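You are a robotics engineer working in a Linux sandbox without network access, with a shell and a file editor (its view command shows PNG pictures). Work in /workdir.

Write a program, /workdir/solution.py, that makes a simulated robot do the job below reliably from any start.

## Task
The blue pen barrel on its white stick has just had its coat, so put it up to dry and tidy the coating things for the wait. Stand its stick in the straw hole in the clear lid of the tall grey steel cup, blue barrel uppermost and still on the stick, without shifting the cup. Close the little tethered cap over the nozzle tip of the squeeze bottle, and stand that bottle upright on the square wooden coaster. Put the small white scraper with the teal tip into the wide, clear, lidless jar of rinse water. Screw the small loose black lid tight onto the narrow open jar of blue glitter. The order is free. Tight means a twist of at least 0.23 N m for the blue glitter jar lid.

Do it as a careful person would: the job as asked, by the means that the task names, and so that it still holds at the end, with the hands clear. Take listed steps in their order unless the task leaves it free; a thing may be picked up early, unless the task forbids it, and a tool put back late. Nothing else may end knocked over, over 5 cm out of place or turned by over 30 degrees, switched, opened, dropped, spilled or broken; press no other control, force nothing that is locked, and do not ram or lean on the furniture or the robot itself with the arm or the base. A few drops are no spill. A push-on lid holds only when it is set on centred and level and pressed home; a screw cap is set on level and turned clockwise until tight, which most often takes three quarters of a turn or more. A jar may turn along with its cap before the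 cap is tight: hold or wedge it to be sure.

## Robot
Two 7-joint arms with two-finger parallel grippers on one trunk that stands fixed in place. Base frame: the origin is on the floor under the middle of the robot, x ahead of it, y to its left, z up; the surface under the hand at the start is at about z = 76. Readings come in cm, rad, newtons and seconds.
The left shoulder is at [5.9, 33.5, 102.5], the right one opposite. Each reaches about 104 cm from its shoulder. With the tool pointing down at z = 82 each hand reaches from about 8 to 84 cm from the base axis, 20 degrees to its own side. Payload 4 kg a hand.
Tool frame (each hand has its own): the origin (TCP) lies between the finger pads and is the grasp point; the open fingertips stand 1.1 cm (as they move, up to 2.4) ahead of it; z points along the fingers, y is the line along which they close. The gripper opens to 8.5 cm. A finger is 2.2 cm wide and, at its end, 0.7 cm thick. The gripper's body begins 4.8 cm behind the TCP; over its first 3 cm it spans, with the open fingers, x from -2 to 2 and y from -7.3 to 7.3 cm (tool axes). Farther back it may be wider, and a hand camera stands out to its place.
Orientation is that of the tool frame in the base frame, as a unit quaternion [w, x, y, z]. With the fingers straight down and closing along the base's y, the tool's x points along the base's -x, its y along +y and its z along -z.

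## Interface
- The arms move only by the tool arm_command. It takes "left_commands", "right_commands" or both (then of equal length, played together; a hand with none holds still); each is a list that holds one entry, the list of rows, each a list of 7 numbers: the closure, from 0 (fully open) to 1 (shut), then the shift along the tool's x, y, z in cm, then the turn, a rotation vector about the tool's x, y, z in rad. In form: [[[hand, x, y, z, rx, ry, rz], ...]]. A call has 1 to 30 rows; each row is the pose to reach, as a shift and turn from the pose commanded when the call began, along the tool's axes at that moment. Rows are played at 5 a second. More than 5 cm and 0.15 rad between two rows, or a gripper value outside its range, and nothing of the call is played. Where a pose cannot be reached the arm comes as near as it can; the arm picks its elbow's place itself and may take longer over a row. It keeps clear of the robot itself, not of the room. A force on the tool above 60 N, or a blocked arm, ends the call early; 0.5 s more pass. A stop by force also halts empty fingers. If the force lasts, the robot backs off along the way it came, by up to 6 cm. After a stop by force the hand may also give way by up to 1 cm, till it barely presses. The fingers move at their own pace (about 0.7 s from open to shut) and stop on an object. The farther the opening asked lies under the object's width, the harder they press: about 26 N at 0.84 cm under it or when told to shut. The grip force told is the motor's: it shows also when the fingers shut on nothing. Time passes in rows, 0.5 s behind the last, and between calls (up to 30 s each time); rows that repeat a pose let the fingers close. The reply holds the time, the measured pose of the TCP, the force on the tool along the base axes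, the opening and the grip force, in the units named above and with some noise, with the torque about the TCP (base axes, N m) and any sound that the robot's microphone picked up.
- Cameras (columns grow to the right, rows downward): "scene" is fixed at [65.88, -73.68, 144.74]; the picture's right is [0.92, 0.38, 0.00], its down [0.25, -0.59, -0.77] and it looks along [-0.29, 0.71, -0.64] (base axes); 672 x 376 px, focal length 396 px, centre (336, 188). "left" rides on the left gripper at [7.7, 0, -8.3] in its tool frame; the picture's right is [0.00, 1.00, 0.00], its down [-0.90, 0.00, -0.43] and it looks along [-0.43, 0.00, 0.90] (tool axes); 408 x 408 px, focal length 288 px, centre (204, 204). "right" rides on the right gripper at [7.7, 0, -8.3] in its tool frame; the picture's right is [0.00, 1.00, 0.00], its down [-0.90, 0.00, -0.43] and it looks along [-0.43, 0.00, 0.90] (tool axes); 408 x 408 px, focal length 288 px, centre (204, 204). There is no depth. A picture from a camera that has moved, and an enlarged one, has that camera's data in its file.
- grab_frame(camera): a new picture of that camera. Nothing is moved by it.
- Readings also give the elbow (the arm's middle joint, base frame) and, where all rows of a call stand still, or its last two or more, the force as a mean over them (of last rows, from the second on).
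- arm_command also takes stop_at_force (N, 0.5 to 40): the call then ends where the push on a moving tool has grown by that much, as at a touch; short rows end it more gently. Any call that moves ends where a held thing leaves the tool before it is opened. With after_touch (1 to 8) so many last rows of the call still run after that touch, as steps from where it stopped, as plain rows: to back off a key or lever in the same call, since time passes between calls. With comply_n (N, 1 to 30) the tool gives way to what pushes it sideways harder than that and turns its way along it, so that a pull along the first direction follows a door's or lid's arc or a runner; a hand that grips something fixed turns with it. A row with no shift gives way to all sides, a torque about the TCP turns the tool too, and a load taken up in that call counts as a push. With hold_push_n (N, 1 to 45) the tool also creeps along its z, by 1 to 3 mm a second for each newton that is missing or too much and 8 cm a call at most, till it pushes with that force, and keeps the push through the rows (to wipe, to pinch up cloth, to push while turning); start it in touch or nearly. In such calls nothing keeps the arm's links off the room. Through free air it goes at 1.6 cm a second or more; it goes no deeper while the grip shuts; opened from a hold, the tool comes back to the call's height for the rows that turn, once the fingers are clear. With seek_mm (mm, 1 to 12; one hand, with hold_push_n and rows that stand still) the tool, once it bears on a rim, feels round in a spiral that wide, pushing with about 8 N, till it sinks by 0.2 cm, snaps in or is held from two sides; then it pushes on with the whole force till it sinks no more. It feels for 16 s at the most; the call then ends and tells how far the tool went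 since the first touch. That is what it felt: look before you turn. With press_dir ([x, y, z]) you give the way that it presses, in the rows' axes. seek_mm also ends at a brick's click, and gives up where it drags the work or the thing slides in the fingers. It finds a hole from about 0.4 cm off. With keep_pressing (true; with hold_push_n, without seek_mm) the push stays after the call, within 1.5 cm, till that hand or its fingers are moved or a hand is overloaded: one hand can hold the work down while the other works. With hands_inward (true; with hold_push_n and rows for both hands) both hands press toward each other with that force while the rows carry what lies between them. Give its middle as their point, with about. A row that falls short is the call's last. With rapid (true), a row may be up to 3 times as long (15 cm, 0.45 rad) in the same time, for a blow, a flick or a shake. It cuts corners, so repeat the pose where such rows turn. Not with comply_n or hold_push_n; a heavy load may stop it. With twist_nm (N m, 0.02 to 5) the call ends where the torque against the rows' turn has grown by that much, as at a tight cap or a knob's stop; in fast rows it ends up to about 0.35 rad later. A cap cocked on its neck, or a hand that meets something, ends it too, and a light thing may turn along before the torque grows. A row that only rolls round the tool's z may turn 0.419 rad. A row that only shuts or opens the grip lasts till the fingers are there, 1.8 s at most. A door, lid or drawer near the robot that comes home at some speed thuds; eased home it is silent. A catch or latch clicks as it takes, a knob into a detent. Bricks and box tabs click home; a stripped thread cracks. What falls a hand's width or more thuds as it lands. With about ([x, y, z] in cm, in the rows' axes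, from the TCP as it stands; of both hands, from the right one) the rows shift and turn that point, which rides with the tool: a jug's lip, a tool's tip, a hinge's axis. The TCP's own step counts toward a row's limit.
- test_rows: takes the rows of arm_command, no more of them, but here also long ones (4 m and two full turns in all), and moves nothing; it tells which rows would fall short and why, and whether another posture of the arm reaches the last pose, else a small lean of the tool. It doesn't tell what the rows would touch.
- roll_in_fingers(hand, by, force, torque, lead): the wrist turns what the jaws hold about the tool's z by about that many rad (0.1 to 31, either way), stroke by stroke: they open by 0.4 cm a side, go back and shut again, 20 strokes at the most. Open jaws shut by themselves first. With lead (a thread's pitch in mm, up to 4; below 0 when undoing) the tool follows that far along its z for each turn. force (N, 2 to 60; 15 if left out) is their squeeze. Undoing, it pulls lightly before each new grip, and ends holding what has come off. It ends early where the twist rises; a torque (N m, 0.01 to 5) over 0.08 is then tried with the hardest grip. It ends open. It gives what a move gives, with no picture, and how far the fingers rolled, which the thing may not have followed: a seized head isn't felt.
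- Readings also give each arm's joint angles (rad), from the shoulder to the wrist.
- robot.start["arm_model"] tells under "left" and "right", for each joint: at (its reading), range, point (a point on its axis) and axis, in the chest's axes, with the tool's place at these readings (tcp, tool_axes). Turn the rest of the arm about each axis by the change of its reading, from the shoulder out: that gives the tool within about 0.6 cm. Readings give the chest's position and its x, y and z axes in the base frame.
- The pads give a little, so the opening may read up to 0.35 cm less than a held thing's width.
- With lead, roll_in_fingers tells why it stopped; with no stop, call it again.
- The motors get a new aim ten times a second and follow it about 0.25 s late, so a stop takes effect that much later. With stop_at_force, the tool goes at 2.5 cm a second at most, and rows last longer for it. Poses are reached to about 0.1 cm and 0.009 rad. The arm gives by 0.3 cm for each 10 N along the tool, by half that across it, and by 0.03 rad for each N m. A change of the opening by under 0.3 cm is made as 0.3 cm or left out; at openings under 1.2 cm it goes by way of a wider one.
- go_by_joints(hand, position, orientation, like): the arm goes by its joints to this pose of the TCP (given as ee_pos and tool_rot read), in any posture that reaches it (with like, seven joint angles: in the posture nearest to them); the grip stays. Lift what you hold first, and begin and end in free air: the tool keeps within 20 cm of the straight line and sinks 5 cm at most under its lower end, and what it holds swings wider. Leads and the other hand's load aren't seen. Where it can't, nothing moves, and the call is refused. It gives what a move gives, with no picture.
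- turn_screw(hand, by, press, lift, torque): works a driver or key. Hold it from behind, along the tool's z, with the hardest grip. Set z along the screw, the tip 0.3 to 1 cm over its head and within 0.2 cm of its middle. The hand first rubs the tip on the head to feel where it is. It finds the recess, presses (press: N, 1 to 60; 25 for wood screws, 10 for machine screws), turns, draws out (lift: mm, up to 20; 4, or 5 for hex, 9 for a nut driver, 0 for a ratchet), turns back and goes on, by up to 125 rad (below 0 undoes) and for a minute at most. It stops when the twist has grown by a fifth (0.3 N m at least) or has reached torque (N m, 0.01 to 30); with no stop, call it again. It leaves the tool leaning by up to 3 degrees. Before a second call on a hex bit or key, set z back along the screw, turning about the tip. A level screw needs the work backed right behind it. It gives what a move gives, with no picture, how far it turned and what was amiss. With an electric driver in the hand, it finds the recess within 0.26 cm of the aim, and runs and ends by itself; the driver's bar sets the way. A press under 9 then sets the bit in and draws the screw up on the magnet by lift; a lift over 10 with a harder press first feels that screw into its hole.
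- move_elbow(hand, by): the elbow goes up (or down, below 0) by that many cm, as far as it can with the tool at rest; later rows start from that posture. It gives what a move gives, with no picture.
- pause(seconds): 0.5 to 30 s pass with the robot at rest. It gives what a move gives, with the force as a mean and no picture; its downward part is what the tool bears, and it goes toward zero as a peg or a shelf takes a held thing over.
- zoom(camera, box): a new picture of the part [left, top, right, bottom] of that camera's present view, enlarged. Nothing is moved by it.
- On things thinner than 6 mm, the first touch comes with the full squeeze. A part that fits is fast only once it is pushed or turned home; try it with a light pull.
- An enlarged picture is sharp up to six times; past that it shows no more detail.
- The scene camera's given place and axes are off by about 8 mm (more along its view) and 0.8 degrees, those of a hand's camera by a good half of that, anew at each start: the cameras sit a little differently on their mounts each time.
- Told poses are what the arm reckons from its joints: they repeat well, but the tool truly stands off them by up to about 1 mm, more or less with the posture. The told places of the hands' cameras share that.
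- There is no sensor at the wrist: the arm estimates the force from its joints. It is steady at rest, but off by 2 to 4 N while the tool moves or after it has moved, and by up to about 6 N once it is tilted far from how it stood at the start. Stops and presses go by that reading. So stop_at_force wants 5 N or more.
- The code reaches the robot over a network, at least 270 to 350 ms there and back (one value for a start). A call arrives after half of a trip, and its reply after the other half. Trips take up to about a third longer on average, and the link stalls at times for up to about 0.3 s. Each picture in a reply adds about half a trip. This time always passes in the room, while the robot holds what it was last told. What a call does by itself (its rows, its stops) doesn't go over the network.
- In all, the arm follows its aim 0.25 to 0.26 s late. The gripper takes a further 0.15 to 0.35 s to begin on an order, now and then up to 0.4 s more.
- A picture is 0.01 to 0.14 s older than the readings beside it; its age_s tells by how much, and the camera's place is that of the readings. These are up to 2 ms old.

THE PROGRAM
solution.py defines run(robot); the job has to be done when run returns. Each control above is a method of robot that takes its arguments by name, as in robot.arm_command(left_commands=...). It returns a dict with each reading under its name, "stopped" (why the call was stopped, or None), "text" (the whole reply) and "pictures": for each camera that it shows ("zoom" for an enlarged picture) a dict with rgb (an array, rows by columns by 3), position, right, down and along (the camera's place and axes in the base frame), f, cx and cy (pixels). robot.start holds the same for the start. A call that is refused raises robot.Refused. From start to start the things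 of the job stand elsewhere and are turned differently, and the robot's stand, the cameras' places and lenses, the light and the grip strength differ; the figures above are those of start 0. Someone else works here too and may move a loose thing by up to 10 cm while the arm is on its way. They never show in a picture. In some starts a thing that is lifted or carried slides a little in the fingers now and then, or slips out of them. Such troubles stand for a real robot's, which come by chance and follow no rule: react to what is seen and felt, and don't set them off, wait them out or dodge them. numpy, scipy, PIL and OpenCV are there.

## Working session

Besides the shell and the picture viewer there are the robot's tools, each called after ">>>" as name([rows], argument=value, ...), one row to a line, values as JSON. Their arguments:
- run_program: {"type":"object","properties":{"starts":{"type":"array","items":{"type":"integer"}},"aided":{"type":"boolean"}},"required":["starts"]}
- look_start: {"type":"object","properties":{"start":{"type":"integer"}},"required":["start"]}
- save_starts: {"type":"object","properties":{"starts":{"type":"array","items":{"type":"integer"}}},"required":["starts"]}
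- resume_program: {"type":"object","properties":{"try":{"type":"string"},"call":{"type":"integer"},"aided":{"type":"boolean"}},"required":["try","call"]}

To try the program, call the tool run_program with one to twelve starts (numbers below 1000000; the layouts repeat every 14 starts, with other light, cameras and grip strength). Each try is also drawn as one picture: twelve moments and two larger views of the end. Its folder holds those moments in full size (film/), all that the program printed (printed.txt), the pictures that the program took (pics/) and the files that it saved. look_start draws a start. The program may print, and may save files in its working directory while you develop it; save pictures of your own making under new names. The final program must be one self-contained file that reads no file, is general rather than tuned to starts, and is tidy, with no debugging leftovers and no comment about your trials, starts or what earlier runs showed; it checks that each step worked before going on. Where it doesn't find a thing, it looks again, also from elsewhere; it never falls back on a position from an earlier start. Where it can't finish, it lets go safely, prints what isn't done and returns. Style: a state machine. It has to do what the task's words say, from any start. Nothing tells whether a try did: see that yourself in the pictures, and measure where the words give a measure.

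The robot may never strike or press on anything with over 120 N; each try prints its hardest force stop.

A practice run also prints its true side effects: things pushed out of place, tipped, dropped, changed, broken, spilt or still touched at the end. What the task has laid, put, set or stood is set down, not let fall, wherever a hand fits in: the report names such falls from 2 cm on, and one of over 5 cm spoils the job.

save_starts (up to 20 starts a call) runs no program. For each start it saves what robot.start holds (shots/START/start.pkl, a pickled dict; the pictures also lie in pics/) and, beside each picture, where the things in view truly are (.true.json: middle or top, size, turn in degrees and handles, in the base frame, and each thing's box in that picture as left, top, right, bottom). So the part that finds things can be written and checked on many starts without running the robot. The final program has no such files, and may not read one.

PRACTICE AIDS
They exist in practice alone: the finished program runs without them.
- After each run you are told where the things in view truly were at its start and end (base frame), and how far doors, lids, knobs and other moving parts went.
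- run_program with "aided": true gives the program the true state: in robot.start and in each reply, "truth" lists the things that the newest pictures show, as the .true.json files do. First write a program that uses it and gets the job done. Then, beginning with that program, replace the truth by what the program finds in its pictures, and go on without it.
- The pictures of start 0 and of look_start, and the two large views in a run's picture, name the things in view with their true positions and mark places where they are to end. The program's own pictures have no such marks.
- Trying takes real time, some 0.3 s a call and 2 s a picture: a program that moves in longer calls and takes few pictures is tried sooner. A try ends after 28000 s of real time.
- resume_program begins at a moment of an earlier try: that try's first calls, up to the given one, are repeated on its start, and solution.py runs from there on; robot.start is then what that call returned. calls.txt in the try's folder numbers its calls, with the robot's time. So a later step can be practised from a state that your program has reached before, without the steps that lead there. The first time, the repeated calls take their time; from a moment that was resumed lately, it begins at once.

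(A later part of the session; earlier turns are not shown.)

```bash
cd /workdir && cat src/a_base.py src/b_arm.py
```

```text
"""Put a coated pen barrel up to dry and tidy the coating things.

Lengths are in cm, angles in rad, places in the base frame. The job is the state machine `Job` at the end.
"""
from collections import Counter
from contextlib import suppress
from dataclasses import dataclass
from functools import partial
from itertools import islice, product

import cv2
import numpy as np
from scipy.optimize import least_squares
from scipy.spatial import cKDTree
from scipy.spatial.transform import Rotation

DEG = np.pi / 180
UP = np.array([0.0, 0.0, 1.0])

# The bench. Beyond its front strip stand things that are none of the job's; the arms pass over them.
TABLE = 76.0
BENCH = (16.0, 88.0, -48.0, 66.0)
BACK_STRIP = (70.0, 100.0, -48.0, 66.0)
OPEN_STRIP = (30.0, 43.0, -27.0, 28.0)
LOADS_FROM_X = 25.0
CLUTTER_FROM_X = 48.0
CLUTTER_TOP = TABLE + 13.0
BACK_LIMIT_X = 83.5
SIDE_LIMIT_Y = 84.0
ROOF = TABLE + 21.5
MOVED_AT_MOST = 12.0

# The things: heights over their feet, and how far from its free end the stick is gripped.
JAR_HEIGHT = 7.5
HOLE_HEIGHT = 17.1
COASTER_HEIGHT = 0.8
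STICK_GRIP = 12.7

# The hand.
FULL_OPEN = 8.5
PAD_HALF_WIDTH = 1.1
WRIST_BACK = 31.0
CAMERA_PLACE = np.array([7.7, 0.0, -8.33])
CAMERA_TILT = 0.4458
CAMERA_F = 287.8
CAMERA_SIZE = 408


class Trouble(Exception):
    """A step did not work out."""


# ---------------------------------------------------------------- geometry

def unit(v):
    v = np.asarray(v, float)
    return v / (np.linalg.norm(v, axis=-1, keepdims=True) + 1e-12)


def ramp(value, zero, one):
    return np.clip((value - zero) / (one - zero), 0, 1)


def dots(*axes):
    """All combinations of the values, as rows."""
    return np.stack(np.meshgrid(*axes), -1).reshape(-1, len(axes)).astype(float)


def heading(angle):
    angle = np.asarray(angle, float)
    return np.stack([np.cos(angle), np.sin(angle), np.zeros_like(angle)], -1)


def bearing(v):
    return float(np.arctan2(v[1], v[0]))


def circle(degrees):
    """Angles all round, so many degrees apart."""
    return np.arange(0, 360, degrees) * DEG


def wrap(angle):
    return (angle + np.pi) % (2 * np.pi) - np.pi


def at_height(place, z):
    return np.array([place[0], place[1], z], float)


def apart(a, b):
    """Level distance between two places."""
    return float(np.hypot(a[0] - b[0], a[1] - b[1]))


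def turn(axis, angle):
    return Rotation.from_rotvec(unit(axis) * angle).as_matrix()


def turn_between(a, b):
    """The shortest turn that takes direction a to direction b."""
    return turn(np.cross(a, b), np.arccos(np.clip(unit(a) @ unit(b), -1, 1)))


def tool_frame(azimuth, pitch, flipped=False):
    """Fingers toward `azimuth` and `pitch` below level, jaws level, camera above (below if flipped)."""
    ahead = heading(azimuth)
    z = ahead * np.cos(pitch) - UP * np.sin(pitch)
    x = (ahead * np.sin(pitch) + UP * np.cos(pitch)) * (-1 if flipped else 1)
    return np.column_stack([x, np.cross(z, x), z])


def fingertip_reach(width):
    """How far the fingertips stand ahead of the TCP at this opening."""
    return np.sqrt(5.7 ** 2 - (width / 2 - 0.55) ** 2) - 3.28


def hand_balls(width):
    """The hand as balls (x, y, z, radius) in the tool frame; the first four are the fingers."""
    tip, half = fingertip_reach(width), width / 2
    knuckle = np.array([0, half + 2.1, tip - 5.2, 1.4])
    crank = np.array([0, 5.0 + 0.1 * width, -6.3 - 0.27 * width, 1.3])
    paired = [(0, half + 0.6, tip - 1.0, 1.0), (0, half + 0.6, tip - 2.9, 1.1), knuckle, crank, (knuckle + crank) / 2,
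              (0, half + 0.3, tip - 5.3, 1.9), (0, half / 2 + 1.0, -6.0, 1.9), (0, 1.9, -8.0, 2.4),
              (5.8, 3.0, -15.2, 2.0)]
    single = [(0, 0, -12.5, 4.2), (0, 0, -16.5, 3.9), (0, 0, -21, 3.9), (0, 0, -26, 4.6), (0, 0, -WRIST_BACK, 5.4),
              (-3.8, 0, -10.2, 2.6), (8.0, 0, -10.0, 2.1), (5.8, 0, -15.2, 2.0)]
    return np.array([np.multiply(ball, (1, side, 1, 1)) for ball in paired for side in (1, -1)] + single)


def rod_balls(a, b, radius):
    count = int(np.linalg.norm(b - a) / 2.5) + 2
    return np.column_stack([np.linspace(a, b, count), np.full(count, radius)])


# ---------------------------------------------------------------- arms

class Chain:
    """Kinematics of one arm, for many postures at a time."""

    def __init__(self, model, chest):
        self.zero = np.array(model["at"])
        self.low, self.high = np.array(model["range"]).T
        self.points = np.vstack([model["point"], model["tcp"]]) + chest
        self.axes = unit(model["axis"])
        self.tool = Rotation.from_matrix(np.array(model["tool_axes"]).T).as_matrix()
        self.skew = np.array([np.cross(np.eye(3), axis) for axis in self.axes])
        span = np.array([1.9, 1.5, 1.5, np.pi, 2.6, np.pi, 0.0])
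        seeds = np.random.default_rng(0).uniform(np.maximum(self.low, -span), np.minimum(self.high, span), (60000, 7))
        _, frames, joints, _ = self.forward(seeds)
        useful = (joints[:, 5, 0] > 0) & (joints[:, 5, 2] > TABLE) & (joints[:, 3, 2] > joints[:, 5, 2] - 10)
        self.seeds, self.seed_frames = seeds[useful], frames[useful]
        self.seed_index = cKDTree(np.hstack([joints[useful, 5], 20 * frames[useful, :, 2]]))

    def forward(self, postures):
        """TCP places, tool frames, joint places and joint axes."""
        change = np.atleast_2d(postures) - self.zero
        count = len(change)
        sin, cos = np.sin(change)[..., None, None], np.cos(change)[..., None, None]
        joints, axes = np.empty((count, 7, 3)), np.empty((count, 7, 3))
        frame, place = np.broadcast_to(np.eye(3), (count, 3, 3)), self.points[0]
        for j, skew in enumerate(self.skew):
            joints[:, j], axes[:, j] = place, frame @ self.axes[j]
            frame = frame @ (np.eye(3) + sin[:, j] * skew + (1 - cos[:, j]) * (skew @ skew))
            place = place + frame @ (self.points[j + 1] - self.points[j])
        return place, frame @ self.tool, joints, axes

    def solve(self, places, frames, postures, rounds=25):
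        """Postures near the given ones that reach the poses, and which of them do."""
        postures = np.array(np.atleast_2d(postures), float)
        for left in range(rounds, -1, -1):
            place, frame, joints, axes = self.forward(postures)
            twist = Rotation.from_matrix(frames @ frame.transpose(0, 2, 1)).as_rotvec()
            error = np.hstack([(places - place) / 30, twist])
            if not left or np.abs(error).max() < 2e-4:
                return postures, np.linalg.norm(error, axis=1) < 2e-3
            effect = np.concatenate([np.cross(axes, place[:, None] - joints) / 30, axes], 2)
            normal = effect.transpose(0, 2, 1) @ effect + 2e-3 * np.eye(6)
            step = (effect @ np.linalg.solve(normal, error[..., None]))[..., 0]
            step *= np.minimum(1, 0.4 / (np.abs(step).max(1, keepdims=True) + 1e-9))
            postures = np.clip(postures + step, self.low + 0.04, self.high - 0.04)

    def guesses(self, places, frames, count):
        """`count` rough elbow-up postures for each pose."""
        keys = np.hstack([places - WRIST_BACK * frames[:, :, 2], 20 * frames[:, :, 2]])
        nearest = self.seed_index.query(keys, count)[1].ravel()
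        postures, have = self.seeds[nearest], self.seed_frames[nearest]
        wanted = np.repeat(frames[:, :, 0], count, 0)
        roll = np.arctan2((wanted * have[:, :, 1]).sum(1), (wanted * have[:, :, 0]).sum(1))
        postures[:, 6] = roll * np.sign(self.axes[6] @ self.tool[:, 2])
        return postures

    def travel(self, start, postures):
        """The length of the TCP's path from a posture to each of the others."""
        stations = np.linspace(start, postures, 5)
        places = self.forward(stations.reshape(-1, 7))[0].reshape(5, -1, 3)
        return np.linalg.norm(np.diff(places, axis=0), axis=2).sum(0)

    def slack(self, postures):
        """How far the tightest joint is from its end; a stretched elbow counts as an end."""
        room = np.minimum(postures - self.low, self.high - postures)
        return np.minimum(room.min(-1), (postures[..., 3] - 0.2) / 2)


@dataclass
class Plan:
    """Poses for an arm to pass, a posture for each, and what that costs."""
    arm: "Arm"
    poses: list
    postures: np.ndarray
    cost: float


def cheapest(plans, what):
    if not plans:
        raise Trouble(f"no way to {what}")
    return min(plans, key=lambda plan: plan.cost)


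class Arm:
    """One arm with its hand: readings, collision-checked planning and moves."""

    def __init__(self, rig, side):
        self.rig, self.side = rig, side
        self.sign = 1 if side == "left" else -1
        self.chain = Chain(rig.robot.start["arm_model"][side], np.array(rig.readings["chest position"]))
        self.closure = 0.0
        self.held = None
        self.way_out = []
        self.other = None
        self.parking = np.array([30.0, 50.0 * self.sign, TABLE + 36])
        upright = tool_frame(np.pi, 90 * DEG)[None]
        self.parked_posture = self.chain.solve(self.parking, upright, self.posture)[0]

    def reading(self, name):
        return np.array(self.rig.readings[f"{self.side}_{name}"], float)

    @property
    def place(self):
        return self.reading("ee_pos")

    @property
    def frame(self):
        return Rotation.from_quat(np.roll(self.reading("tool_rot"), -1)).as_matrix()

    @property
    def posture(self):
        return self.reading("joint angles")

    @property
    def width(self):
        return float(self.reading("gripper_width"))

    @property
    def grips(self):
        """Whether the fingers still press on the held thing."""
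        return bool(self.held) and abs(self.width - self.held.width) < 0.4 and self.reading("finger_force") > 3

    @property
    def shoulder(self):
        return self.chain.points[1]

    def to_tool(self, places):
        return (np.asarray(places) - self.place) @ self.frame

    def to_base(self, places):
        return np.asarray(places) @ self.frame.T + self.place

    # Planning

    def balls(self, postures, width=None, load=None):
        """Middles and radii of the balls of hand, load and links, and how far behind the TCP each is."""
        place, frame, joints, _ = self.chain.forward(postures)
        if load is None:
            load = self.held.balls if self.held else np.zeros((0, 4))
        hand = hand_balls(np.clip(self.width if width is None else width, 0, FULL_OPEN))
        carried = np.vstack([hand, load])
        upper = np.linspace(joints[:, 1], joints[:, 3], 7, axis=1)[:, 2:]
        fore = np.linspace(joints[:, 3], joints[:, 5], 6, axis=1)[:, 1:-1]
        middles = np.concatenate([place[:, None] + carried[:, :3] @ frame.transpose(0, 2, 1), upper, fore], 1)
        radii = np.concatenate([carried[:, 3], np.full(5, 6.5), np.full(4, 5.2)])
        behind = np.concatenate([-hand[:, 2], np.zeros(len(load)), np.full(9, np.inf)])
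        behind[:4] = 0
        return middles, radii, behind

    def clearance(self, postures, width=None, load=None, touching=(), other=None):
        """Least free distance in each posture. Fingers and load may meet the bench and the things in `touching`."""
        middles, radii, behind = self.balls(postures, width, load)
        x, y, z = np.moveaxis(middles, -1, 0)
        gap = np.where(behind > 0, np.minimum(z - TABLE + 0.5, self.rig.back_limit - x), np.inf)
        gap = np.minimum(gap, np.where(behind > 19, np.maximum(z - CLUTTER_TOP, CLUTTER_FROM_X - x), np.inf))
        gap = np.minimum(gap, SIDE_LIMIT_Y - np.abs(y))
        from_own_foot = np.linalg.norm((middles - self.shoulder).clip((-np.inf, -np.inf, 0)), axis=2)
        gap = np.minimum(gap, np.where(np.isfinite(behind), from_own_foot - 10, np.inf))
        for name, cx, cy, radius, top in self.rig.obstacles(self):
            out, over = np.hypot(x - cx, y - cy) - radius, z - top
            distance = np.where((out > 0) & (over > 0), np.hypot(out, over), np.maximum(out, over))
            if name in touching:
                distance = np.where(behind > 0, distance + 1.0, np.inf)
            gap = np.minimum(gap, distance)
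        others, their_radii, _ = self.other.balls(self.other.posture) if other is None else other
        for middle, radius in zip(others.reshape(-1, 3), np.tile(their_radii, len(others))):
            gap = np.minimum(gap, np.sqrt((x - middle[0]) ** 2 + (y - middle[1]) ** 2 + (z - middle[2]) ** 2) - radius)
        return (gap - radii).min(1)

    def rate(self, options, costs=0.0, margin=0.5, start=None, tries=6, **scene):
        """Cost and postures of each option, a list of poses to be passed in straight lines; inf where it can't be."""
        places = np.array([[pose[0] for pose in option] for option in options])
        frames = np.array([[pose[1] for pose in option] for option in options])
        start = self.posture if start is None else start
        owner = np.repeat(np.arange(len(options)), tries)
        track = self.chain.guesses(places[:, 0], frames[:, 0], tries)[:, None]
        track[::tries] = start
        room = np.full(len(owner), np.inf)
        best_cost, best_track = np.full(len(options), np.inf), np.zeros((*places.shape[:2], 7))
        for k in range(places.shape[1]):
            postures, good = self.chain.solve(places[owner, k], frames[owner, k], track[:, -1])
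            good &= self.chain.slack(postures) > 0.08
            if k:
                good &= np.abs(postures - track[:, -1]).max(1) < 1.7
            if good.any():
                room[good] = np.minimum(room[good], self.clearance(postures[good], **scene))
            good &= room > margin
            if not good.any():
                return best_cost, best_track
            owner, room, track = owner[good], room[good], np.concatenate([track, postures[:, None]], 1)[good]
        track = track[:, 1:]
        cost = (np.broadcast_to(costs, len(options))[owner]
                + 0.5 * np.maximum(0, 3.5 - room) + 3 * np.maximum(0, 1.2 - room)
                + 8 * np.maximum(0, 0.35 - self.chain.slack(track).min(1))
                + 3 * np.maximum(0, 0.35 - np.abs(track[..., 5]).min(1))
                + 0.3 * np.abs(track[:, 0, 2]) + 0.25 * np.abs(track[:, 0] - start).max(1)
                + 0.02 * self.chain.travel(start, track[:, 0]))
        for i in np.argsort(-cost):
            best_cost[owner[i]], best_track[owner[i]] = cost[i], track[i]
        return best_cost, best_track

    def plans(self, options, costs=0.0, **rules):
        """The plans for all options that can be done, cheapest first."""
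        cost, tracks = self.rate(options, costs, **rules)
        return [Plan(self, options[i], tracks[i], cost[i]) for i in np.argsort(cost) if np.isfinite(cost[i])]

    def leg_is_clear(self, a, b, need_a, need_b):
        """Whether the joint-wise straight way is free; near its ends it need be no freer than they are."""
        postures = np.linspace(a, b, int(np.abs(b - a).max() / 0.04) + 3)
        place = self.chain.forward(postures)[0]
        from_a, from_b = (np.linalg.norm(place - end, axis=1, keepdims=True) for end in (place[0], place[-1]))
        need = np.minimum(3.0, np.minimum(need_a + (from_a / 12) ** 2, need_b + (from_b / 12) ** 2))
        return bool((self.flying_room(postures) > need).all())

    def flying_room(self, postures):
        """For each posture: clearance, height over the clutter, and how far a load is inside the bench's edge."""
        middles, radii, behind = self.balls(postures)
        inside = middles[:, behind == 0, 0].mean(1) - (LOADS_FROM_X if self.held else -np.inf)
        return np.column_stack([self.clearance(postures), (middles[..., 2] - radii).min(1) - CLUTTER_TOP, inside])

    def route(self, goal):
        """Postures that lead clear of everything to the goal; none if no way is found."""
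        start = self.posture
        need_start, need_goal = np.minimum(3.0, self.flying_room(np.array([start, goal])) - 0.4)
        if self.leg_is_clear(start, goal, need_start, need_goal):
            return [goal]
        rng = np.random.default_rng(1)
        share = rng.uniform(0, 1, (600, 1))
        vias = start + share * (goal - start) + rng.normal(size=(600, 7)) * rng.uniform(0.05, 0.6, (600, 1))
        places, frames, _, _ = self.chain.forward([start, goal])
        overhead = [self.chain.solve(places + up * UP, frames, [start, goal])[0] for up in (7, 12, 18)]
        vias = np.clip(np.vstack([vias, *overhead]), self.chain.low + 0.15, self.chain.high - 0.15)
        vias = vias[self.flying_room(vias).min(1) > 4]
        detours = sum(np.linalg.norm(vias - end, axis=1) + 0.04 * self.chain.travel(end, vias) for end in (start, goal))
        vias = vias[np.argsort(detours)[:150]]
        outward, inward = [], []
        for via in vias:
            leaves, arrives = self.leg_is_clear(start, via, need_start, 3), self.leg_is_clear(via, goal, 3, need_goal)
            if leaves and arrives:
                return [via, goal]
            outward += [via] * leaves
            inward += [via] * arrives
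        for first in outward[:12]:
            for second in inward[:12]:
                if self.leg_is_clear(first, second, 3, 3):
                    return [first, second, goal]
        return []

    # Moving

    def fly(self, goal):
        """Go through free air to a posture; whether there was a way."""
        route = self.route(goal)
        for posture in route:
            before = self.posture
            if not self.fly_leg(posture):
                self.fly_leg(before)
                return False
            if np.linalg.norm(self.reading("wrist_force")) > 18:
                self.fly_leg(before)
                raise Trouble(f"the {self.side} arm met something on its way")
        return bool(route)

    def begin(self, plans, what):
        """Go to the start of the first of the plans to which there is a way, and return that plan."""
        for plan in plans[:6]:
            if self.fly(plan.postures[0]):
                return plan
        raise Trouble(f"no way for the {self.side} arm to {what}")

    def fly_leg(self, goal, splits=4):
        """Go joint-wise straight; whether it went. A wide bow goes in halves, as the robot may not keep to it whole."""
        start = self.posture
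        if np.abs(goal - start).max() < 0.004:
            return True
        places, frames, _, _ = self.chain.forward(np.linspace(start, goal, 15))
        bow = np.linalg.norm(places - np.linspace(places[0], places[-1], 15), axis=1).max()
        sag = min(places[0, 2], places[-1, 2]) - places[:, 2].min()
        if not splits or (bow < 6 and sag < 1):
            with suppress(self.rig.robot.Refused):
                reply = self.rig.call("go_by_joints", hand=self.side, position=places[-1].tolist(), like=goal.tolist(),
                                      orientation=np.roll(Rotation.from_matrix(frames[-1]).as_quat(), 1).tolist())
                if reply["stopped"]:
                    raise Trouble(f"the {self.side} arm was stopped: {reply['stopped']}")
                return True
        return splits > 0 and self.fly_leg((start + goal) / 2, splits - 1) and self.fly_leg(goal, splits - 1)

    def play(self, rows, **options):
        rows = [[float(value) for value in row] for row in rows]
        return self.rig.call("arm_command", **{f"{self.side}_commands": [rows]}, **options)

    def follow(self, poses, step=3.0, swing=0.12, rest=0, **options):
        """Pass through the poses in straight lines; returns the last reply."""
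        path, (place, frame) = [], (self.place, self.frame)
        for next_place, next_frame in poses:
            twist = Rotation.from_matrix(next_frame @ frame.T).as_rotvec()
            count = int(np.ceil(max(1, np.linalg.norm(next_place - place) / step, np.linalg.norm(twist) / swing)))
            path += [(place + (next_place - place) * share, Rotation.from_rotvec(twist * share).as_matrix() @ frame)
                     for share in np.arange(1, count + 1) / count]
            place, frame = path[-1]
        path += path[-1:] * rest
        origin, axes = self.place, self.frame
        for first in range(0, len(path), 30):
            part = path[first:first + 30]
            reply = self.play([[self.closure, *((p - origin) @ axes), *Rotation.from_matrix(axes.T @ f).as_rotvec()]
                               for p, f in part], **options)
            if reply["stopped"]:
                break
            origin, axes = part[-1]
        return reply

    def move(self, place, frame=None, **options):
        """A straight move through free air."""
        reply = self.follow([(place, self.frame if frame is None else frame)], **options)
        if reply["stopped"] or np.linalg.norm(self.place - place) > 1.0:
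            raise Trouble(f"the {self.side} hand fell short: {reply['stopped'] or 'out of reach'}")

    def ease(self, *poses, step=0.5):
        """Pass slowly through poses close to things, where nothing should resist."""
        reply = self.follow(poses, step=step, stop_at_force=12)
        if reply["stopped"] or np.linalg.norm(self.place - poses[-1][0]) > 1.0:
            raise Trouble(f"the {self.side} hand did not get through: {reply['stopped'] or 'out of reach'}")

    def lower(self, z, step=0.2):
        """Go slowly down to a height at most; whether a touch ended it."""
        return bool(self.follow([(at_height(self.place, z), self.frame)], step=step, stop_at_force=5.5)["stopped"])

    def jaws(self, width, rows=1):
        """Set the opening, by degrees if there are several rows."""
        closures = np.linspace(1 - self.width / FULL_OPEN, 1 - width / FULL_OPEN, rows + 1)[1:].clip(0, 1)
        self.closure = closures[-1]
        self.play([[closure, 0, 0, 0, 0, 0, 0] for closure in closures])

    def grip(self, thing, width, squeeze=FULL_OPEN):
        """Shut gently on a thing of this width, asking for an opening that is `squeeze` under it."""
        self.jaws(width + 0.4, rows=3)
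        self.jaws(max(0.0, width - squeeze), rows=3)
        if abs(self.width - width) > 0.45 or self.reading("finger_force") < 3:
            raise Trouble(f"the fingers missed the {thing.name}")

    def let_go(self, by):
        """Open gently by so many cm."""
        self.jaws(self.width + by, rows=6)
        self.held = None

    def back_out(self):
        """Leave a tight place by the way noted on going in."""
        poses, self.way_out = self.way_out, []
        if poses:
            self.follow(poses, step=1.0)

    def park(self, ask_for_room=True):
        """Wait high up at the arm's own side; the other arm goes first if it is in the way."""
        if np.linalg.norm(self.place - self.parking) < 3:
            return
        options = [[(self.parking, tool_frame(azimuth, pitch * DEG))] for azimuth in circle(30) for pitch in (90, 70)]
        if not any(self.fly(plan.postures[0]) for plan in self.plans(options)[:1]):
            if ask_for_room and not self.other.way_out:
                self.other.park(ask_for_room=False)
            self.begin(self.plans(options), "park")
```

```bash
cd /workdir && cat src/c_cam.py src/d_see.py
```

```text
# ---------------------------------------------------------------- cameras

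def edge_field(rgb):
    """Cosine and sine of twice the gradient's angle: about 1 long on any clear edge, 0 on plain ground."""
    gx, gy = (cv2.Scharr(rgb, cv2.CV_32F, *order, scale=1 / 32) for order in ((1, 0), (0, 1)))
    xx, xy, yy = (cv2.GaussianBlur((a * b).sum(2), (0, 0), 0.9) for a, b in ((gx, gx), (gx, gy), (gy, gy)))
    power = xx + yy
    floor = cv2.GaussianBlur(power, (0, 0), 2.5) + 2 * np.percentile(power, 35) + 0.05
    return 1.5 * np.dstack([xx - yy, 2 * xy]) / (power + floor)[..., None]


def colour_map(rgb, name):
    """From 0 to 1, how well each pixel of a white-balanced picture has the named colour."""
    r, g, b = np.moveaxis(rgb / (rgb.sum(2, keepdims=True) + 30), 2, 0)
    if name == "teal":
        return ramp(g - r, 0.06, 0.15) * ramp(b - g, 0.07, 0.04) * ramp(b - g, -0.06, -0.03)
    if name == "blue":
        return ramp(g - r, 0.027, 0.06) * ramp(b - g, 0.0, 0.025) * ramp(b - 2 * g + r, 0.06, 0.03)
    if name == "wood":
        return ramp(r - g, 0.005, 0.02) * ramp(g - b, 0.03, 0.055)
    if name == "cream":
        return ramp(g - b, 0.006, 0.02) * ramp(r - g, 0.03, 0.018)
    light = rgb.mean(2)
    if name == "gleam":
        return ramp(cv2.morphologyEx(light, cv2.MORPH_TOPHAT, np.ones((5, 5))) / (light + 20), 0.05, 0.15)
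    return ramp(light / np.percentile(light, 10), 1.7, 2.6)


class Lens:
    """What is learned about one camera: its mounting error (a shift and a turn) and its colour cast."""

    def __init__(self, name, rgb):
        self.name, self.mount, self.pairs = name, np.zeros(6), 0
        pixels = np.reshape(rgb, (-1, 3)) + 1.0
        pixels = pixels[pixels.max(1) < 252]
        bright = pixels[pixels.sum(1) >= np.percentile(pixels.sum(1), 88)]
        self.cast = np.median(bright / bright.mean(1, keepdims=True), 0).astype(np.float32)

    def calibrate(self, pictures):
        """Take the mounting error from these pictures if they show it better than any before."""
        mount, pairs = fit_mount(pictures)
        if pairs > self.pairs:
            self.mount, self.pairs = mount[:6], pairs
        for picture in pictures:
            picture.remount(self.mount)


class Picture:
    """A picture with its camera's corrected pose."""

    def __init__(self, data, lens, robot_balls):
        self.data, self.lens, self.robot_balls = data, lens, robot_balls
        self.rgb = np.ascontiguousarray(data["rgb"], np.uint8)
        self.grey = cv2.cvtColor(self.rgb, cv2.COLOR_RGB2GRAY).astype(np.float32)
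        self.f, self.centre = data["f"], np.array([data["cx"], data["cy"]]) - 0.5
        self.remount(lens.mount)

    def remount(self, mount):
        told = np.column_stack([self.data["right"], self.data["down"], self.data["along"]])
        self.place = np.array(self.data["position"]) + told @ mount[:3]
        self.axes = told @ Rotation.from_rotvec(mount[3:6]).as_matrix()
        self.cache = {}

    def project(self, places):
        local = (np.asarray(places) - self.place) @ self.axes
        return self.centre + self.f * local[..., :2] / np.maximum(local[..., 2:], 1e-3)

    def rays(self, pixels):
        flat = (np.asarray(pixels) - self.centre) / self.f
        return flat @ self.axes[:, :2].T + self.axes[:, 2]

    def on_level(self, pixels, z):
        rays = self.rays(pixels)
        return self.place + rays * (z - self.place[2]) / np.minimum(rays[..., 2:], -1e-3)

    def scale(self, places):
        """Pixels to the cm at these places."""
        return self.f / np.maximum(1.0, (np.asarray(places) - self.place) @ self.axes[:, 2])

    def sample(self, layer, pixels, outside=0.0):
        pixels = np.clip(pixels, -1e4, 1e4).astype(np.float32)
        grid = pixels.reshape(-1, pixels.shape[-2] if pixels.ndim > 2 else 1, 2)
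        values = np.concatenate([cv2.remap(layer, grid[i:i + 30000], None, cv2.INTER_LINEAR, borderValue=[outside] * 4)
                                 for i in range(0, len(grid), 30000)])
        return values.reshape(pixels.shape[:-1] + layer.shape[2:])

    def beside(self, balls):
        """0 where one of the balls is in view, else 1."""
        rows, columns = self.grey.shape
        rays = unit(self.rays(np.stack(np.meshgrid(np.arange(1, columns, 3), np.arange(1, rows, 3)), -1)))
        offsets = balls[:, :3] - self.place
        distance, radii = np.linalg.norm(offsets, axis=1), balls[:, 3] + 0.3
        outside = distance > radii + 1.5
        hidden = (rays @ offsets[outside].T > np.sqrt(distance[outside] ** 2 - radii[outside] ** 2)).any(-1)
        return cv2.resize((~hidden).astype(np.float32), (columns, rows))

    @property
    def free(self):
        """0 where the robot, or what was given to `hide`, is in the way; else 1."""
        if "free" not in self.cache:
            self.cache["free"] = self.beside(self.robot_balls)
        return self.cache["free"]

    def hide(self, balls):
        self.cache["free"] = np.minimum(self.free, self.beside(balls))

    def sees(self, places):
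        return self.sample(self.free, self.project(places)) > 0.9

    def layer(self, name, blur=0.0):
        """The edge field or a colour's map, blurred by about so many pixels."""
        if name not in self.cache:
            smooth = cv2.GaussianBlur(self.rgb / self.lens.cast, (0, 0), 0.9)
            self.cache[name] = edge_field(smooth) if name == "edges" else colour_map(smooth, name)
        return cv2.GaussianBlur(self.cache[name], (0, 0), float(blur)) if blur > 0.6 else self.cache[name]

    def drift(self, later, pixel, reach=10):
        """By how many pixels the detail round a pixel has moved in a later picture; inf if it is out of reach."""
        def detail(picture, width, height):
            layer = cv2.GaussianBlur(picture.grey, (0, 0), 1.2) - cv2.GaussianBlur(picture.grey, (0, 0), 8)
            return cv2.getRectSubPix(layer, (width, height), tuple(map(float, pixel)))

        patch, window = detail(self, 110, 56), detail(later, 110 + 2 * reach, 56 + 2 * reach)
        _, best, _, corner = cv2.minMaxLoc(cv2.matchTemplate(window, patch, cv2.TM_CCOEFF_NORMED))
        return apart(corner, (reach, reach)) if best > 0.7 else np.inf

    def specks(self):
        """Pixels of small, lone, bright dots on a dark ground."""
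        if "specks" not in self.cache:
            ground = cv2.medianBlur(self.grey.astype(np.uint8), 9)
            lift = cv2.GaussianBlur(self.grey - ground, (0, 0), 0.9)
            fence = np.pad(np.zeros((7, 7), np.uint8), 2, constant_values=1)
            peaks = ((lift == cv2.dilate(lift, np.ones((5, 5)))) & (lift > max(2, 9 * np.median(np.abs(lift))))
                     & (lift > 2 * cv2.dilate(np.abs(lift), fence)) & (ground < 140) & (self.free > 0.5))
            v, u = np.add(np.nonzero(peaks[5:-5, 5:-5]), 5)

            def vertex(before, after):
                return 0.5 * (before - after) / (before + after - 2 * lift[v, u] - 1e-6)
            self.cache["specks"] = np.column_stack([u + vertex(lift[v, u - 1], lift[v, u + 1]),
                                                    v + vertex(lift[v - 1, u], lift[v + 1, u])])
        return self.cache["specks"]


def fit_mount(pictures):
    """The mounting error that makes the specks on the bench coincide in all pictures, and the count of pairs."""
    specks = [picture.specks() for picture in pictures]

    def on_bench(guess):
        for picture in pictures:
            picture.remount(guess)
        return [picture.on_level(pixels, TABLE + guess[6])[:, :2] for picture, pixels in zip(pictures, specks)]

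    def misfit(guess):
        spots = on_bench(guess)
        prior = guess / (1, 1, 1, 0.02, 0.02, 0.02, 0.3)
        return np.concatenate([(spots[i][a] - spots[j][b]).ravel() / 0.04 for i, j, a, b in pairs] + [prior])

    mount, pairs = np.zeros(7), []
    for search, agree in ((3.5, 0.35), (0.6, 0.25), (0.2, 0.2)):
        spots, pairs = on_bench(mount), []
        for i in range(len(pictures)):
            for j in range(i):
                offsets = spots[i][:, None] - spots[j][None]
                a, b = np.nonzero(np.linalg.norm(offsets, axis=2) < search)
                votes = np.linalg.norm(offsets[a, b][:, None] - offsets[a, b][None], axis=2) < agree
                if len(a) and votes.sum(1).max() >= 6 + len(a) / 50:
                    winners = votes[votes.sum(1).argmax()]
                    pairs.append((i, j, a[winners], b[winners]))
        mount = least_squares(misfit, mount, loss="soft_l1").x
    return mount, sum(len(pair[2]) for pair in pairs)


def view_pose(target, azimuth, dip, distance, flipped=False):
    """The tool pose whose camera sees the target clear of the fingers, along `azimuth` and `dip` below level."""
    lead = CAMERA_TILT - 0.2
    frame = tool_frame(azimuth, dip + (lead if flipped else -lead), flipped)
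    sight = frame @ [-np.sin(lead), 0, np.cos(lead)]
    return np.asarray(target) - distance * sight - frame @ CAMERA_PLACE, frame


class Rig:
    """The robot: its latest readings, its arms and cameras, and the upright things that it must keep clear of."""

    def __init__(self, robot):
        self.robot, self.readings = robot, robot.start
        self.left, self.right = self.arms = Arm(self, "left"), Arm(self, "right")
        self.left.other, self.right.other = self.right, self.left
        self.lenses = {camera: Lens(camera, data["rgb"]) for camera, data in robot.start["pictures"].items()}
        self.standing, self.back_limit = {}, BACK_LIMIT_X
        self.first = {camera: self.picture(data, camera) for camera, data in robot.start["pictures"].items()}

    def call(self, control, **arguments):
        reply = getattr(self.robot, control)(**arguments)
        if "left_ee_pos" in reply:
            self.readings = reply
        return reply

    def obstacles(self, arm):
        """Upright cylinders (name, x, y, radius, top)."""
        x, y, z = arm.other.shoulder
        return ([(name, *cylinder) for name, cylinders in self.standing.items() for cylinder in cylinders]
                + [("trunk", -5.5, 0.0, 3.0, np.inf), ("other arm's foot", x, y, 6.0, z + 10)])

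    def plans(self, options, costs, count, **rules):
        """So many of the cheapest plans of each arm, made as if the other were parked."""
        return [plan for arm in self.arms
                for plan in arm.plans(options, costs, other=arm.other.balls(arm.other.parked_posture), **rules)[:count]]

    def picture(self, data, camera):
        balls = [arm.balls(arm.posture, load=np.zeros((0, 4))) for arm in self.arms]
        return Picture(data, self.lenses[camera], np.vstack([np.column_stack([b[0][0], b[1]]) for b in balls]))

    def grab(self, arm):
        return self.picture(self.call("grab_frame", camera=arm.side)["pictures"][arm.side], arm.side)

    def zoom(self, arm, target, radius):
        """An enlarged picture of what lies within `radius` of the target, by a hand's camera."""
        mount = self.lenses[arm.side].mount
        sin, cos = np.sin(CAMERA_TILT), np.cos(CAMERA_TILT)
        local = (arm.to_tool(target) - CAMERA_PLACE) @ [[0, -cos, -sin], [1, 0, 0], [0, -sin, cos]] - mount[:3]
        local = local @ Rotation.from_rotvec(mount[3:6]).as_matrix()
        scale = CAMERA_F / max(local[2], 1.0)
        half = int(np.clip(radius * scale, CAMERA_SIZE / 12, CAMERA_SIZE / 2))
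        if half > 0.45 * CAMERA_SIZE:
            return self.grab(arm)
        u, v = (int(value) for value in np.clip(CAMERA_SIZE / 2 + scale * local[:2], half, CAMERA_SIZE - half))
        reply = self.call("zoom", camera=arm.side, box=[u - half, v - half, u + half, v + half])
        return self.picture(reply["pictures"]["zoom"], arm.side)

    def look(self, arm, target, azimuth, dip, distance, radius=np.inf, leeway=20, unlike=()):
        """A list with a picture from about the wished view, and `unlike` earlier ones; empty if out of reach."""
        changes = dots(np.arange(-leeway, leeway + 1, 10) * DEG, np.arange(-20, 21, 10) * DEG, (0, 6, 14))
        views = changes + (azimuth, dip, distance)
        sights = heading(views[:, 0]) * np.cos(views[:, 1:2]) - UP * np.sin(views[:, 1:2])
        costs = np.abs(changes) @ (40 / leeway, 4, 0.1) + 6 * self.hidden(arm, target, target - sights * views[:, 2:])
        for picture in unlike:
            costs += 3 * ramp(np.abs(sights @ unit(target - picture.place)), 0.7, 1)
        plans = arm.plans([[view_pose(target, *view)] for view in views], costs, margin=3.0, tries=4)
        plans = [plan for plan in plans[:60] if arm.flying_room(plan.postures).min() > 3]
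        return [self.zoom(arm, target, radius)] if any(arm.fly(plan.postures[0]) for plan in plans[:24:4]) else []

    def hidden(self, arm, target, eyes):
        """From 0 to 1 for each eye, how much the other arm or some other standing thing is in its line of sight."""
        lines = np.linspace(target, eyes, 14, axis=1)[:, 2:]
        middles, radii, _ = arm.other.balls(arm.other.posture, load=np.zeros((0, 4)))
        gap = (np.linalg.norm(lines[:, :, None] - middles, axis=3) - radii).min(2)
        for _, x, y, radius, top in self.obstacles(arm):
            if apart(target, (x, y)) > radius:
                beside = np.linalg.norm(lines[..., :2] - (x, y), axis=2) - radius
                gap = np.minimum(gap, np.maximum(beside, lines[..., 2] - top))
        return ramp(gap.min(1), 3.5, 0)


# ---------------------------------------------------------------- finding things

NEAR, FAR = 1, -1


def ring(radius, z, count=24, half=0):
    """Edge bits (place, tangent, sideways offset in the picture, half that shows) of a level circle."""
    angles = np.arange(count) * 2 * np.pi / count
    return np.column_stack([radius * heading(angles) + z * UP, heading(angles + np.pi / 2),
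                            np.tile((0, half), (count, 1))])


def line(corners, spacing, half=0):
    """Edge bits along a chain of corners."""
    bits = []
    for a, b in zip(np.array(corners[:-1], float), np.array(corners[1:], float)):
        count = max(1, round(np.linalg.norm(b - a) / spacing))
        bits += [(*(a + (b - a) * (i + 0.5) / count), *unit(b - a), 0, half) for i in range(count)]
    return np.array(bits)


def flanks(a, b, radii, spacing):
    """Edge bits of both sides of a round rod, as they show from any view."""
    bits = line([a, b], spacing)
    bits[:, 6] = np.linspace(*np.broadcast_to(radii, 2), len(bits))
    return np.vstack([bits, bits * (1, 1, 1, 1, 1, 1, -1, 1)])


def level(corners, z):
    return [(x, y, z) for x, y in corners]


@dataclass
class Sighting:
    """Where a shape was seen, and how well."""
    shape: "Shape"
    place: np.ndarray
    frame: np.ndarray
    score: float

    @property
    def azimuth(self):
        return bearing(self.frame[:, 0])

    @property
    def sure(self):
        return self.score > self.shape.sure

    def point(self, *local):
        return self.place + self.frame @ local


class Shape:
    """A thing's look in its own frame: edge bits, and patches (colour, weight, places) that have or lack a colour."""

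    def __init__(self, edges, patches=(), sure=0.4):
        self.edges, self.patches, self.sure = np.vstack(edges), patches, sure

    def shifted(self, by):
        return Shape([self.edges + (*by, 0, 0, 0, 0, 0)], [(*patch[:2], patch[2] + by) for patch in self.patches],
                     self.sure)

    def match(self, pictures, places, frames, blur):
        """The score of each pose, with edges and colours blurred by so many cm."""
        groups = [self.edges[:, :3]] + [patch[2] for patch in self.patches]
        spots = [(places[:, None] + group @ frames.transpose(0, 2, 1)).astype(np.float32) for group in groups]
        ahead = spots[0] + (0.1 * self.edges[:, 3:6] @ frames.transpose(0, 2, 1)).astype(np.float32)
        facing = (np.cross(self.edges[:, 3:6], UP) * self.edges[:, 7:] @ frames.transpose(0, 2, 1)).astype(np.float32)
        middles = spots[0].mean(1)
        sums, seen = np.zeros((2, len(groups), len(places)))
        for picture in pictures:
            shown = picture.sees(spots[0][:, ::len(self.edges) // 6]).any(1)
            if not shown.any():
                continue
            softness = blur * np.median(picture.scale(middles[shown]))
            for k, group in enumerate(spots):
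                pixels = picture.project(group[shown])
                weights = picture.sample(picture.free, pixels)
                if k:
                    values = picture.sample(picture.layer(self.patches[k - 1][0], softness), pixels)
                else:
                    tx, ty = np.moveaxis(unit(picture.project(ahead[shown]) - pixels), -1, 0)
                    pixels += np.stack([ty, -tx], -1) * (self.edges[:, 6] * picture.scale(group[shown]))[..., None]
                    field = picture.sample(picture.layer("edges", softness), pixels)
                    values = field[..., 0] * (ty * ty - tx * tx) - 2 * field[..., 1] * tx * ty
                    weights *= 1 + np.sign(((picture.place - group[shown]) * facing[shown]).sum(2))
                sums[k, shown] += (values * weights).mean(1)
                seen[k, shown] += weights.mean(1)
        return np.array([1.0] + [patch[1] for patch in self.patches]) @ (sums / (seen + 0.15 * np.sqrt(len(pictures))))

    def fit(self, pictures, posing, guesses, steps, blur):
        """The best sighting that ever finer steps lead to from the guesses; `posing` turns guesses into poses."""
        rng = np.random.default_rng(0)
        steps, keep = np.array(steps, float), 64
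        while True:
            scores = np.concatenate([self.match(pictures, *posing(guesses[i:i + 3000]), blur)
                                     for i in range(0, len(guesses), 3000)])
            guesses = guesses[np.argsort(-scores)[:keep]]
            if blur < 0.012:
                places, frames = posing(guesses[:1])
                return Sighting(self, places[0], frames[0], float(scores.max()))
            jitter = rng.uniform(-0.8, 0.8, (len(guesses), 5 * len(steps), len(steps))) * steps
            guesses = np.vstack([guesses, *(guesses[:, None] + jitter)])
            steps, blur, keep = 0.62 * steps, 0.62 * blur, max(4, keep // 2)


def lying_at(z):
    """The posing of guesses (x, y, azimuth) at a height."""
    return lambda guesses: (guesses * (1, 1, 0) + z * UP, Rotation.from_rotvec(guesses * UP).as_matrix())


def best_of(sightings):
    """The clearest of the sightings that are sure, or None."""
    return max((seen for seen in sightings if seen.sure), key=lambda seen: seen.score, default=None)


@dataclass(eq=False)
class Thing:
    """A thing on the bench.

    shapes: its ways to look. lift: its origin's height. body: (radius, height) of the cylinders to keep clear of.
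    mark: for a thing that is not round, (colour, size, place along x) of the spot by which it is first noticed.
    rod: (one end, other end, radius) of the room that it takes when carried. region: where it may be.
    """
    name: str
    shapes: list
    lift: float = 0.0
    body: tuple = ()
    mark: tuple = None
    rod: tuple = None
    region: tuple = BENCH

    @property
    def height(self):
        return max((height for _, height in self.body), default=0.0)

    def find(self, pictures, near=None, within=0.0, floor=TABLE):
        """Its sighting within a distance of a place, or anywhere on the bench; None if it is not clearly seen."""
        return best_of(self.search(shape, pictures, near, within, floor + self.lift) for shape in self.shapes)

    def refind(self, pictures, last):
        """Its sighting if it still shows as it was last seen, and no better elsewhere; else None."""
        span, swing, z = np.arange(-3, 4) * 0.2, 2 * DEG if self.mark else 0.0, last.place[2]
        guesses = dots(last.place[0] + span, last.place[1] + span, last.azimuth + np.unique(np.arange(-2, 3) * swing))
        here = last.shape.fit(pictures, lying_at(z), guesses, (0.2, 0.2, swing), 0.14)
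        elsewhere = self.search(last.shape, pictures, last.place, MOVED_AT_MOST, z)
        return here if here.score > max(0.6 * last.shape.sure, elsewhere.sure * (elsewhere.score - 0.04)) else None

    def search(self, shape, pictures, near, within, z):
        step = 0.6
        if near is None:
            spots = dots(np.arange(*self.region[:2], step), np.arange(*self.region[2:], step), z)
        else:
            step = min(step, within / 6)
            span = np.arange(-within, within + step, step)
            spots = dots(near[0] + span, near[1] + span, z)
        guesses, swing = (self.turned_guesses(pictures, spots), 5 * DEG) if self.mark else (spots * (1, 1, 0), 0.0)
        return shape.fit(pictures, lying_at(z), guesses, (step, step, swing), 0.7 * step)

    def balls(self, place, frame):
        return rod_balls(place + frame @ self.rod[0], place + frame @ self.rod[1], self.rod[2])

    def turned_guesses(self, pictures, spots):
        colour, size, offset = self.mark
        sums, seen = np.zeros((2, len(spots)))
        for picture in pictures:
            shown = picture.sees(spots)
            if shown.any():
                blur = size * np.median(picture.scale(spots[shown]))
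                standing_out = picture.layer(colour, blur) - picture.layer(colour, 2.5 * blur)
                sums += shown * picture.sample(standing_out, picture.project(spots))
                seen += shown
        likely = spots[np.argsort(-sums / (seen + 0.5))[:120]]
        return np.vstack([(likely - offset * heading(azimuth)) * (1, 1, 0) + azimuth * UP for azimuth in circle(6)])


def scraper_shape(edges, blade, spine):
    """A teal blade on a pale handle; unlike the pen's barrel, it has no colour elsewhere."""
    beyond = dots(np.arange(6.5, 9), 0, 0.3)
    return Shape(edges, [("teal", 0.4, blade), ("pale", 0.2, spine), ("teal", -0.4, spine),
                         ("blue", -0.5, spine), ("blue", -0.3, beyond)], sure=0.8)


def flat_scraper(side):
    handle = np.array([(-5.4, -0.7), (-5.2, -1.05), (1.05, -1.2), (4.05, -0.85), (4.45, -0.35), (4.1, 0.65),
                       (3.05, 1.25), (-4.65, 1.05), (-5.1, 0.65), (-5.4, -0.7)]) * (1, side)
    tip = np.array([(3.35, 1.15), (3.35, 2.0), (5.45, 2.2), (4.6, -0.5)]) * (1, side)
    return scraper_shape([line(level(handle, 0.1), 0.7), line(level(tip, 0.1), 0.5)],
                         dots((3.9, 4.3, 4.7), (1.3 * side, 1.7 * side), 0.1), dots(np.arange(-4.5, 3), 0, 0.4))


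def scraper_on_edge(slope, blade_height):
    """It rests on its straight edge or, sloping, on the corner of its blade."""
    def sloping(corners, z):
        return np.array([(x, y, z + slope * (x + 5)) for x, y in corners])

    outline = ((-5.2, -0.42), (4.0, -0.42), (4.0, 0.42), (-5.2, 0.42), (-5.2, -0.42))
    return scraper_shape([line(sloping(outline, 1.6), 0.6, FAR), line(sloping(outline, -0.3), 0.6, NEAR)],
                         dots((4.7, 4.9), 0, (blade_height - 0.3, blade_height + 0.3)),
                         sloping(dots(np.arange(-4.5, 3), 0), 0.7))


def square(half, z):
    return level([(half, half), (-half, half), (-half, -half), (half, -half), (half, half)], z)


GLITTER = ("blue", 0.3, dots((-0.7, 0.7), (-0.7, 0.7), (1.0, 2.0)))
OPEN_JAR = Shape([ring(2.0, JAR_HEIGHT), ring(2.05, 0.2, 12)], [GLITTER], sure=0.5)
LIDDED_JAR = Shape([ring(2.32, JAR_HEIGHT + 0.3, half=FAR), ring(2.35, JAR_HEIGHT - 0.8, half=NEAR),
                    ring(2.05, 0.2, 16, NEAR), flanks(UP, 6 * UP, 2.03, 1.2)], [GLITTER], sure=0.45)
STAND = Thing("phone stand", [Shape([ring(8.0, 0.6, 30), flanks(8 * UP, 17 * UP, 1.35, 1.0)],
                                    [("pale", -0.4, ring(6.0, 1.2, 10)[:, :3])], sure=0.3)],
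              body=((5.0, 52.0),), region=BACK_STRIP)
CUP = Thing("cup", [Shape([ring(4.8, 18.0), ring(4.15, 18.0), ring(0.87, HOLE_HEIGHT, 12)], sure=0.35)],
            body=((5.3, 18.0),))
WATER_JAR = Thing("water jar", [Shape([ring(3.6, 9.0, 32), ring(3.65, 0.1, 16)], sure=0.35)], body=((3.7, 9.0),))
GLITTER_JAR = Thing("glitter jar", [OPEN_JAR, LIDDED_JAR], body=((2.3, 7.8),), rod=(1.5 * UP, 6 * UP, 1.8))
BOTTLE = Thing("bottle", [Shape([ring(2.1, 16.5, 10), ring(3.03, 13.9, 12), ring(2.9, 11.1, 14), ring(3.05, 0.4, 8),
                                 flanks(UP, 13 * UP, 3.05, 1.2), flanks(15.3 * UP, 16.3 * UP, 2.15, 0.5),
                                 flanks(17.7 * UP, 19.9 * UP, (0.45, 0.3), 0.6)],
                                [("cream", 0.25, dots((-1.2, 1.2), (-1.2, 1.2), (2.5, 5.5, 8.5))),
                                 ("cream", -0.25, ring(8.0, 8.0, 12)[:, :3])], sure=0.35)],
               body=((3.2, 15.0), (2.3, 17.3), (1.3, 20.6)), rod=(3 * UP, 16 * UP, 3.2))
LID = Thing("black lid", [Shape([ring(2.32, 1.12, 36, FAR), ring(2.25, 1.15, 16, NEAR), ring(2.35, 0.05, 36, NEAR)],
                                [("pale", -0.2, ring(1.4, 1.2, 8)[:, :3]), ("blue", -0.4, ring(1.0, 1.2, 6)[:, :3]),
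                                 ("gleam", -0.6, ring(2.3, 0.6, 24)[:, :3])], sure=0.3)],
            body=((2.4, 1.2),), rod=(UP, 1.2 * UP, 2.3))
COASTER = Thing("coaster", [Shape([line(square(5.0, 0.85), 1.0)],
                                  [("wood", 0.5, line(square(4.0, 0.9), 2.0)[:, :3]),
                                   ("wood", -0.5, line(square(6.5, 0.1), 3.0)[:, :3])], sure=0.55)],
                mark=("wood", 2.5, 0.0))
FLAT_SCRAPERS = [flat_scraper(1), flat_scraper(-1)]
SCRAPER = Thing("scraper", FLAT_SCRAPERS + [scraper_on_edge(0.1, 0.6), scraper_on_edge(0.0, 2.0)], lift=0.5,
                mark=("teal", 0.7, 4.4), rod=((-4.5, 0, 0), (4.3, 0, 0), 1.8))
PEN = Thing("pen", [Shape([flanks((0, 0, 0), (15.5, 0, 0), 0.35, 0.8), flanks((15.5, 0, 0), (29.5, 0, 0), 0.53, 1.0)],
                          [("blue", 0.6, dots([*np.arange(15.7, 22.4, 0.4), *np.arange(26.5, 29.4, 0.4)], 0, 0)),
                           ("blue", -0.4, dots([*np.arange(12.9, 15.4, 0.4), *np.arange(29.7, 32, 0.4)], 0, 0))],
                          sure=0.62).shifted((-STICK_GRIP, 0, 0))],
            lift=0.68, mark=("blue", 0.4, 19 - STICK_GRIP), rod=((-STICK_GRIP, 0, 0), (29.5 - STICK_GRIP, 0, 0), 1.0))

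# The bottle's top from near, and the tip cap with its strap as they stand when shut, seen from their hinge.
NOZZLE = Thing("nozzle", [Shape([ring(0.19, 19.95, 12), ring(2.15, 16.5, 20), ring(3.0, 13.7, 20),
                                 flanks(17.7 * UP, 19.8 * UP, (0.46, 0.3), 0.25),
                                 flanks(15.4 * UP, 16.3 * UP, 2.17, 0.3)], sure=0.17)])
HINGE = np.array([0.85, 0.0, 17.3])
STRAP = np.array([(1.15, 0.07, 17.7), (1.33, 0.07, 19.1), (1.1, 0.07, 20.1), (0.45, 0.07, 20.5)])
TIP_CAP = Shape([flanks(19.05 * UP, 20.15 * UP, 0.46, 0.14), ring(0.46, 19.02, 10), ring(0.38, 20.27, 10),
                 line(STRAP, 0.35), line(STRAP * (1, -1, 1), 0.35),
                 flanks((0.63, 0, 17.7), (0.75, 0, 19.0), 0.07, 0.3)], sure=0.2).shifted(-HINGE)


def find_tip_cap(pictures, bottle):
    """The sighting of the bottle's tip cap, or None."""
    def posing(guesses):
        turned = Rotation.from_rotvec(guesses[:, :1] * UP)
        opened = Rotation.from_rotvec(guesses[:, 1:] * (0, 1, 0))
        return bottle.place + turned.apply(HINGE), (turned * opened).as_matrix()

    guesses = dots(circle(4), np.arange(0, 101, 4) * DEG)
    return best_of([TIP_CAP.fit(pictures, posing, guesses, (4 * DEG, 4 * DEG), 0.07)])
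```

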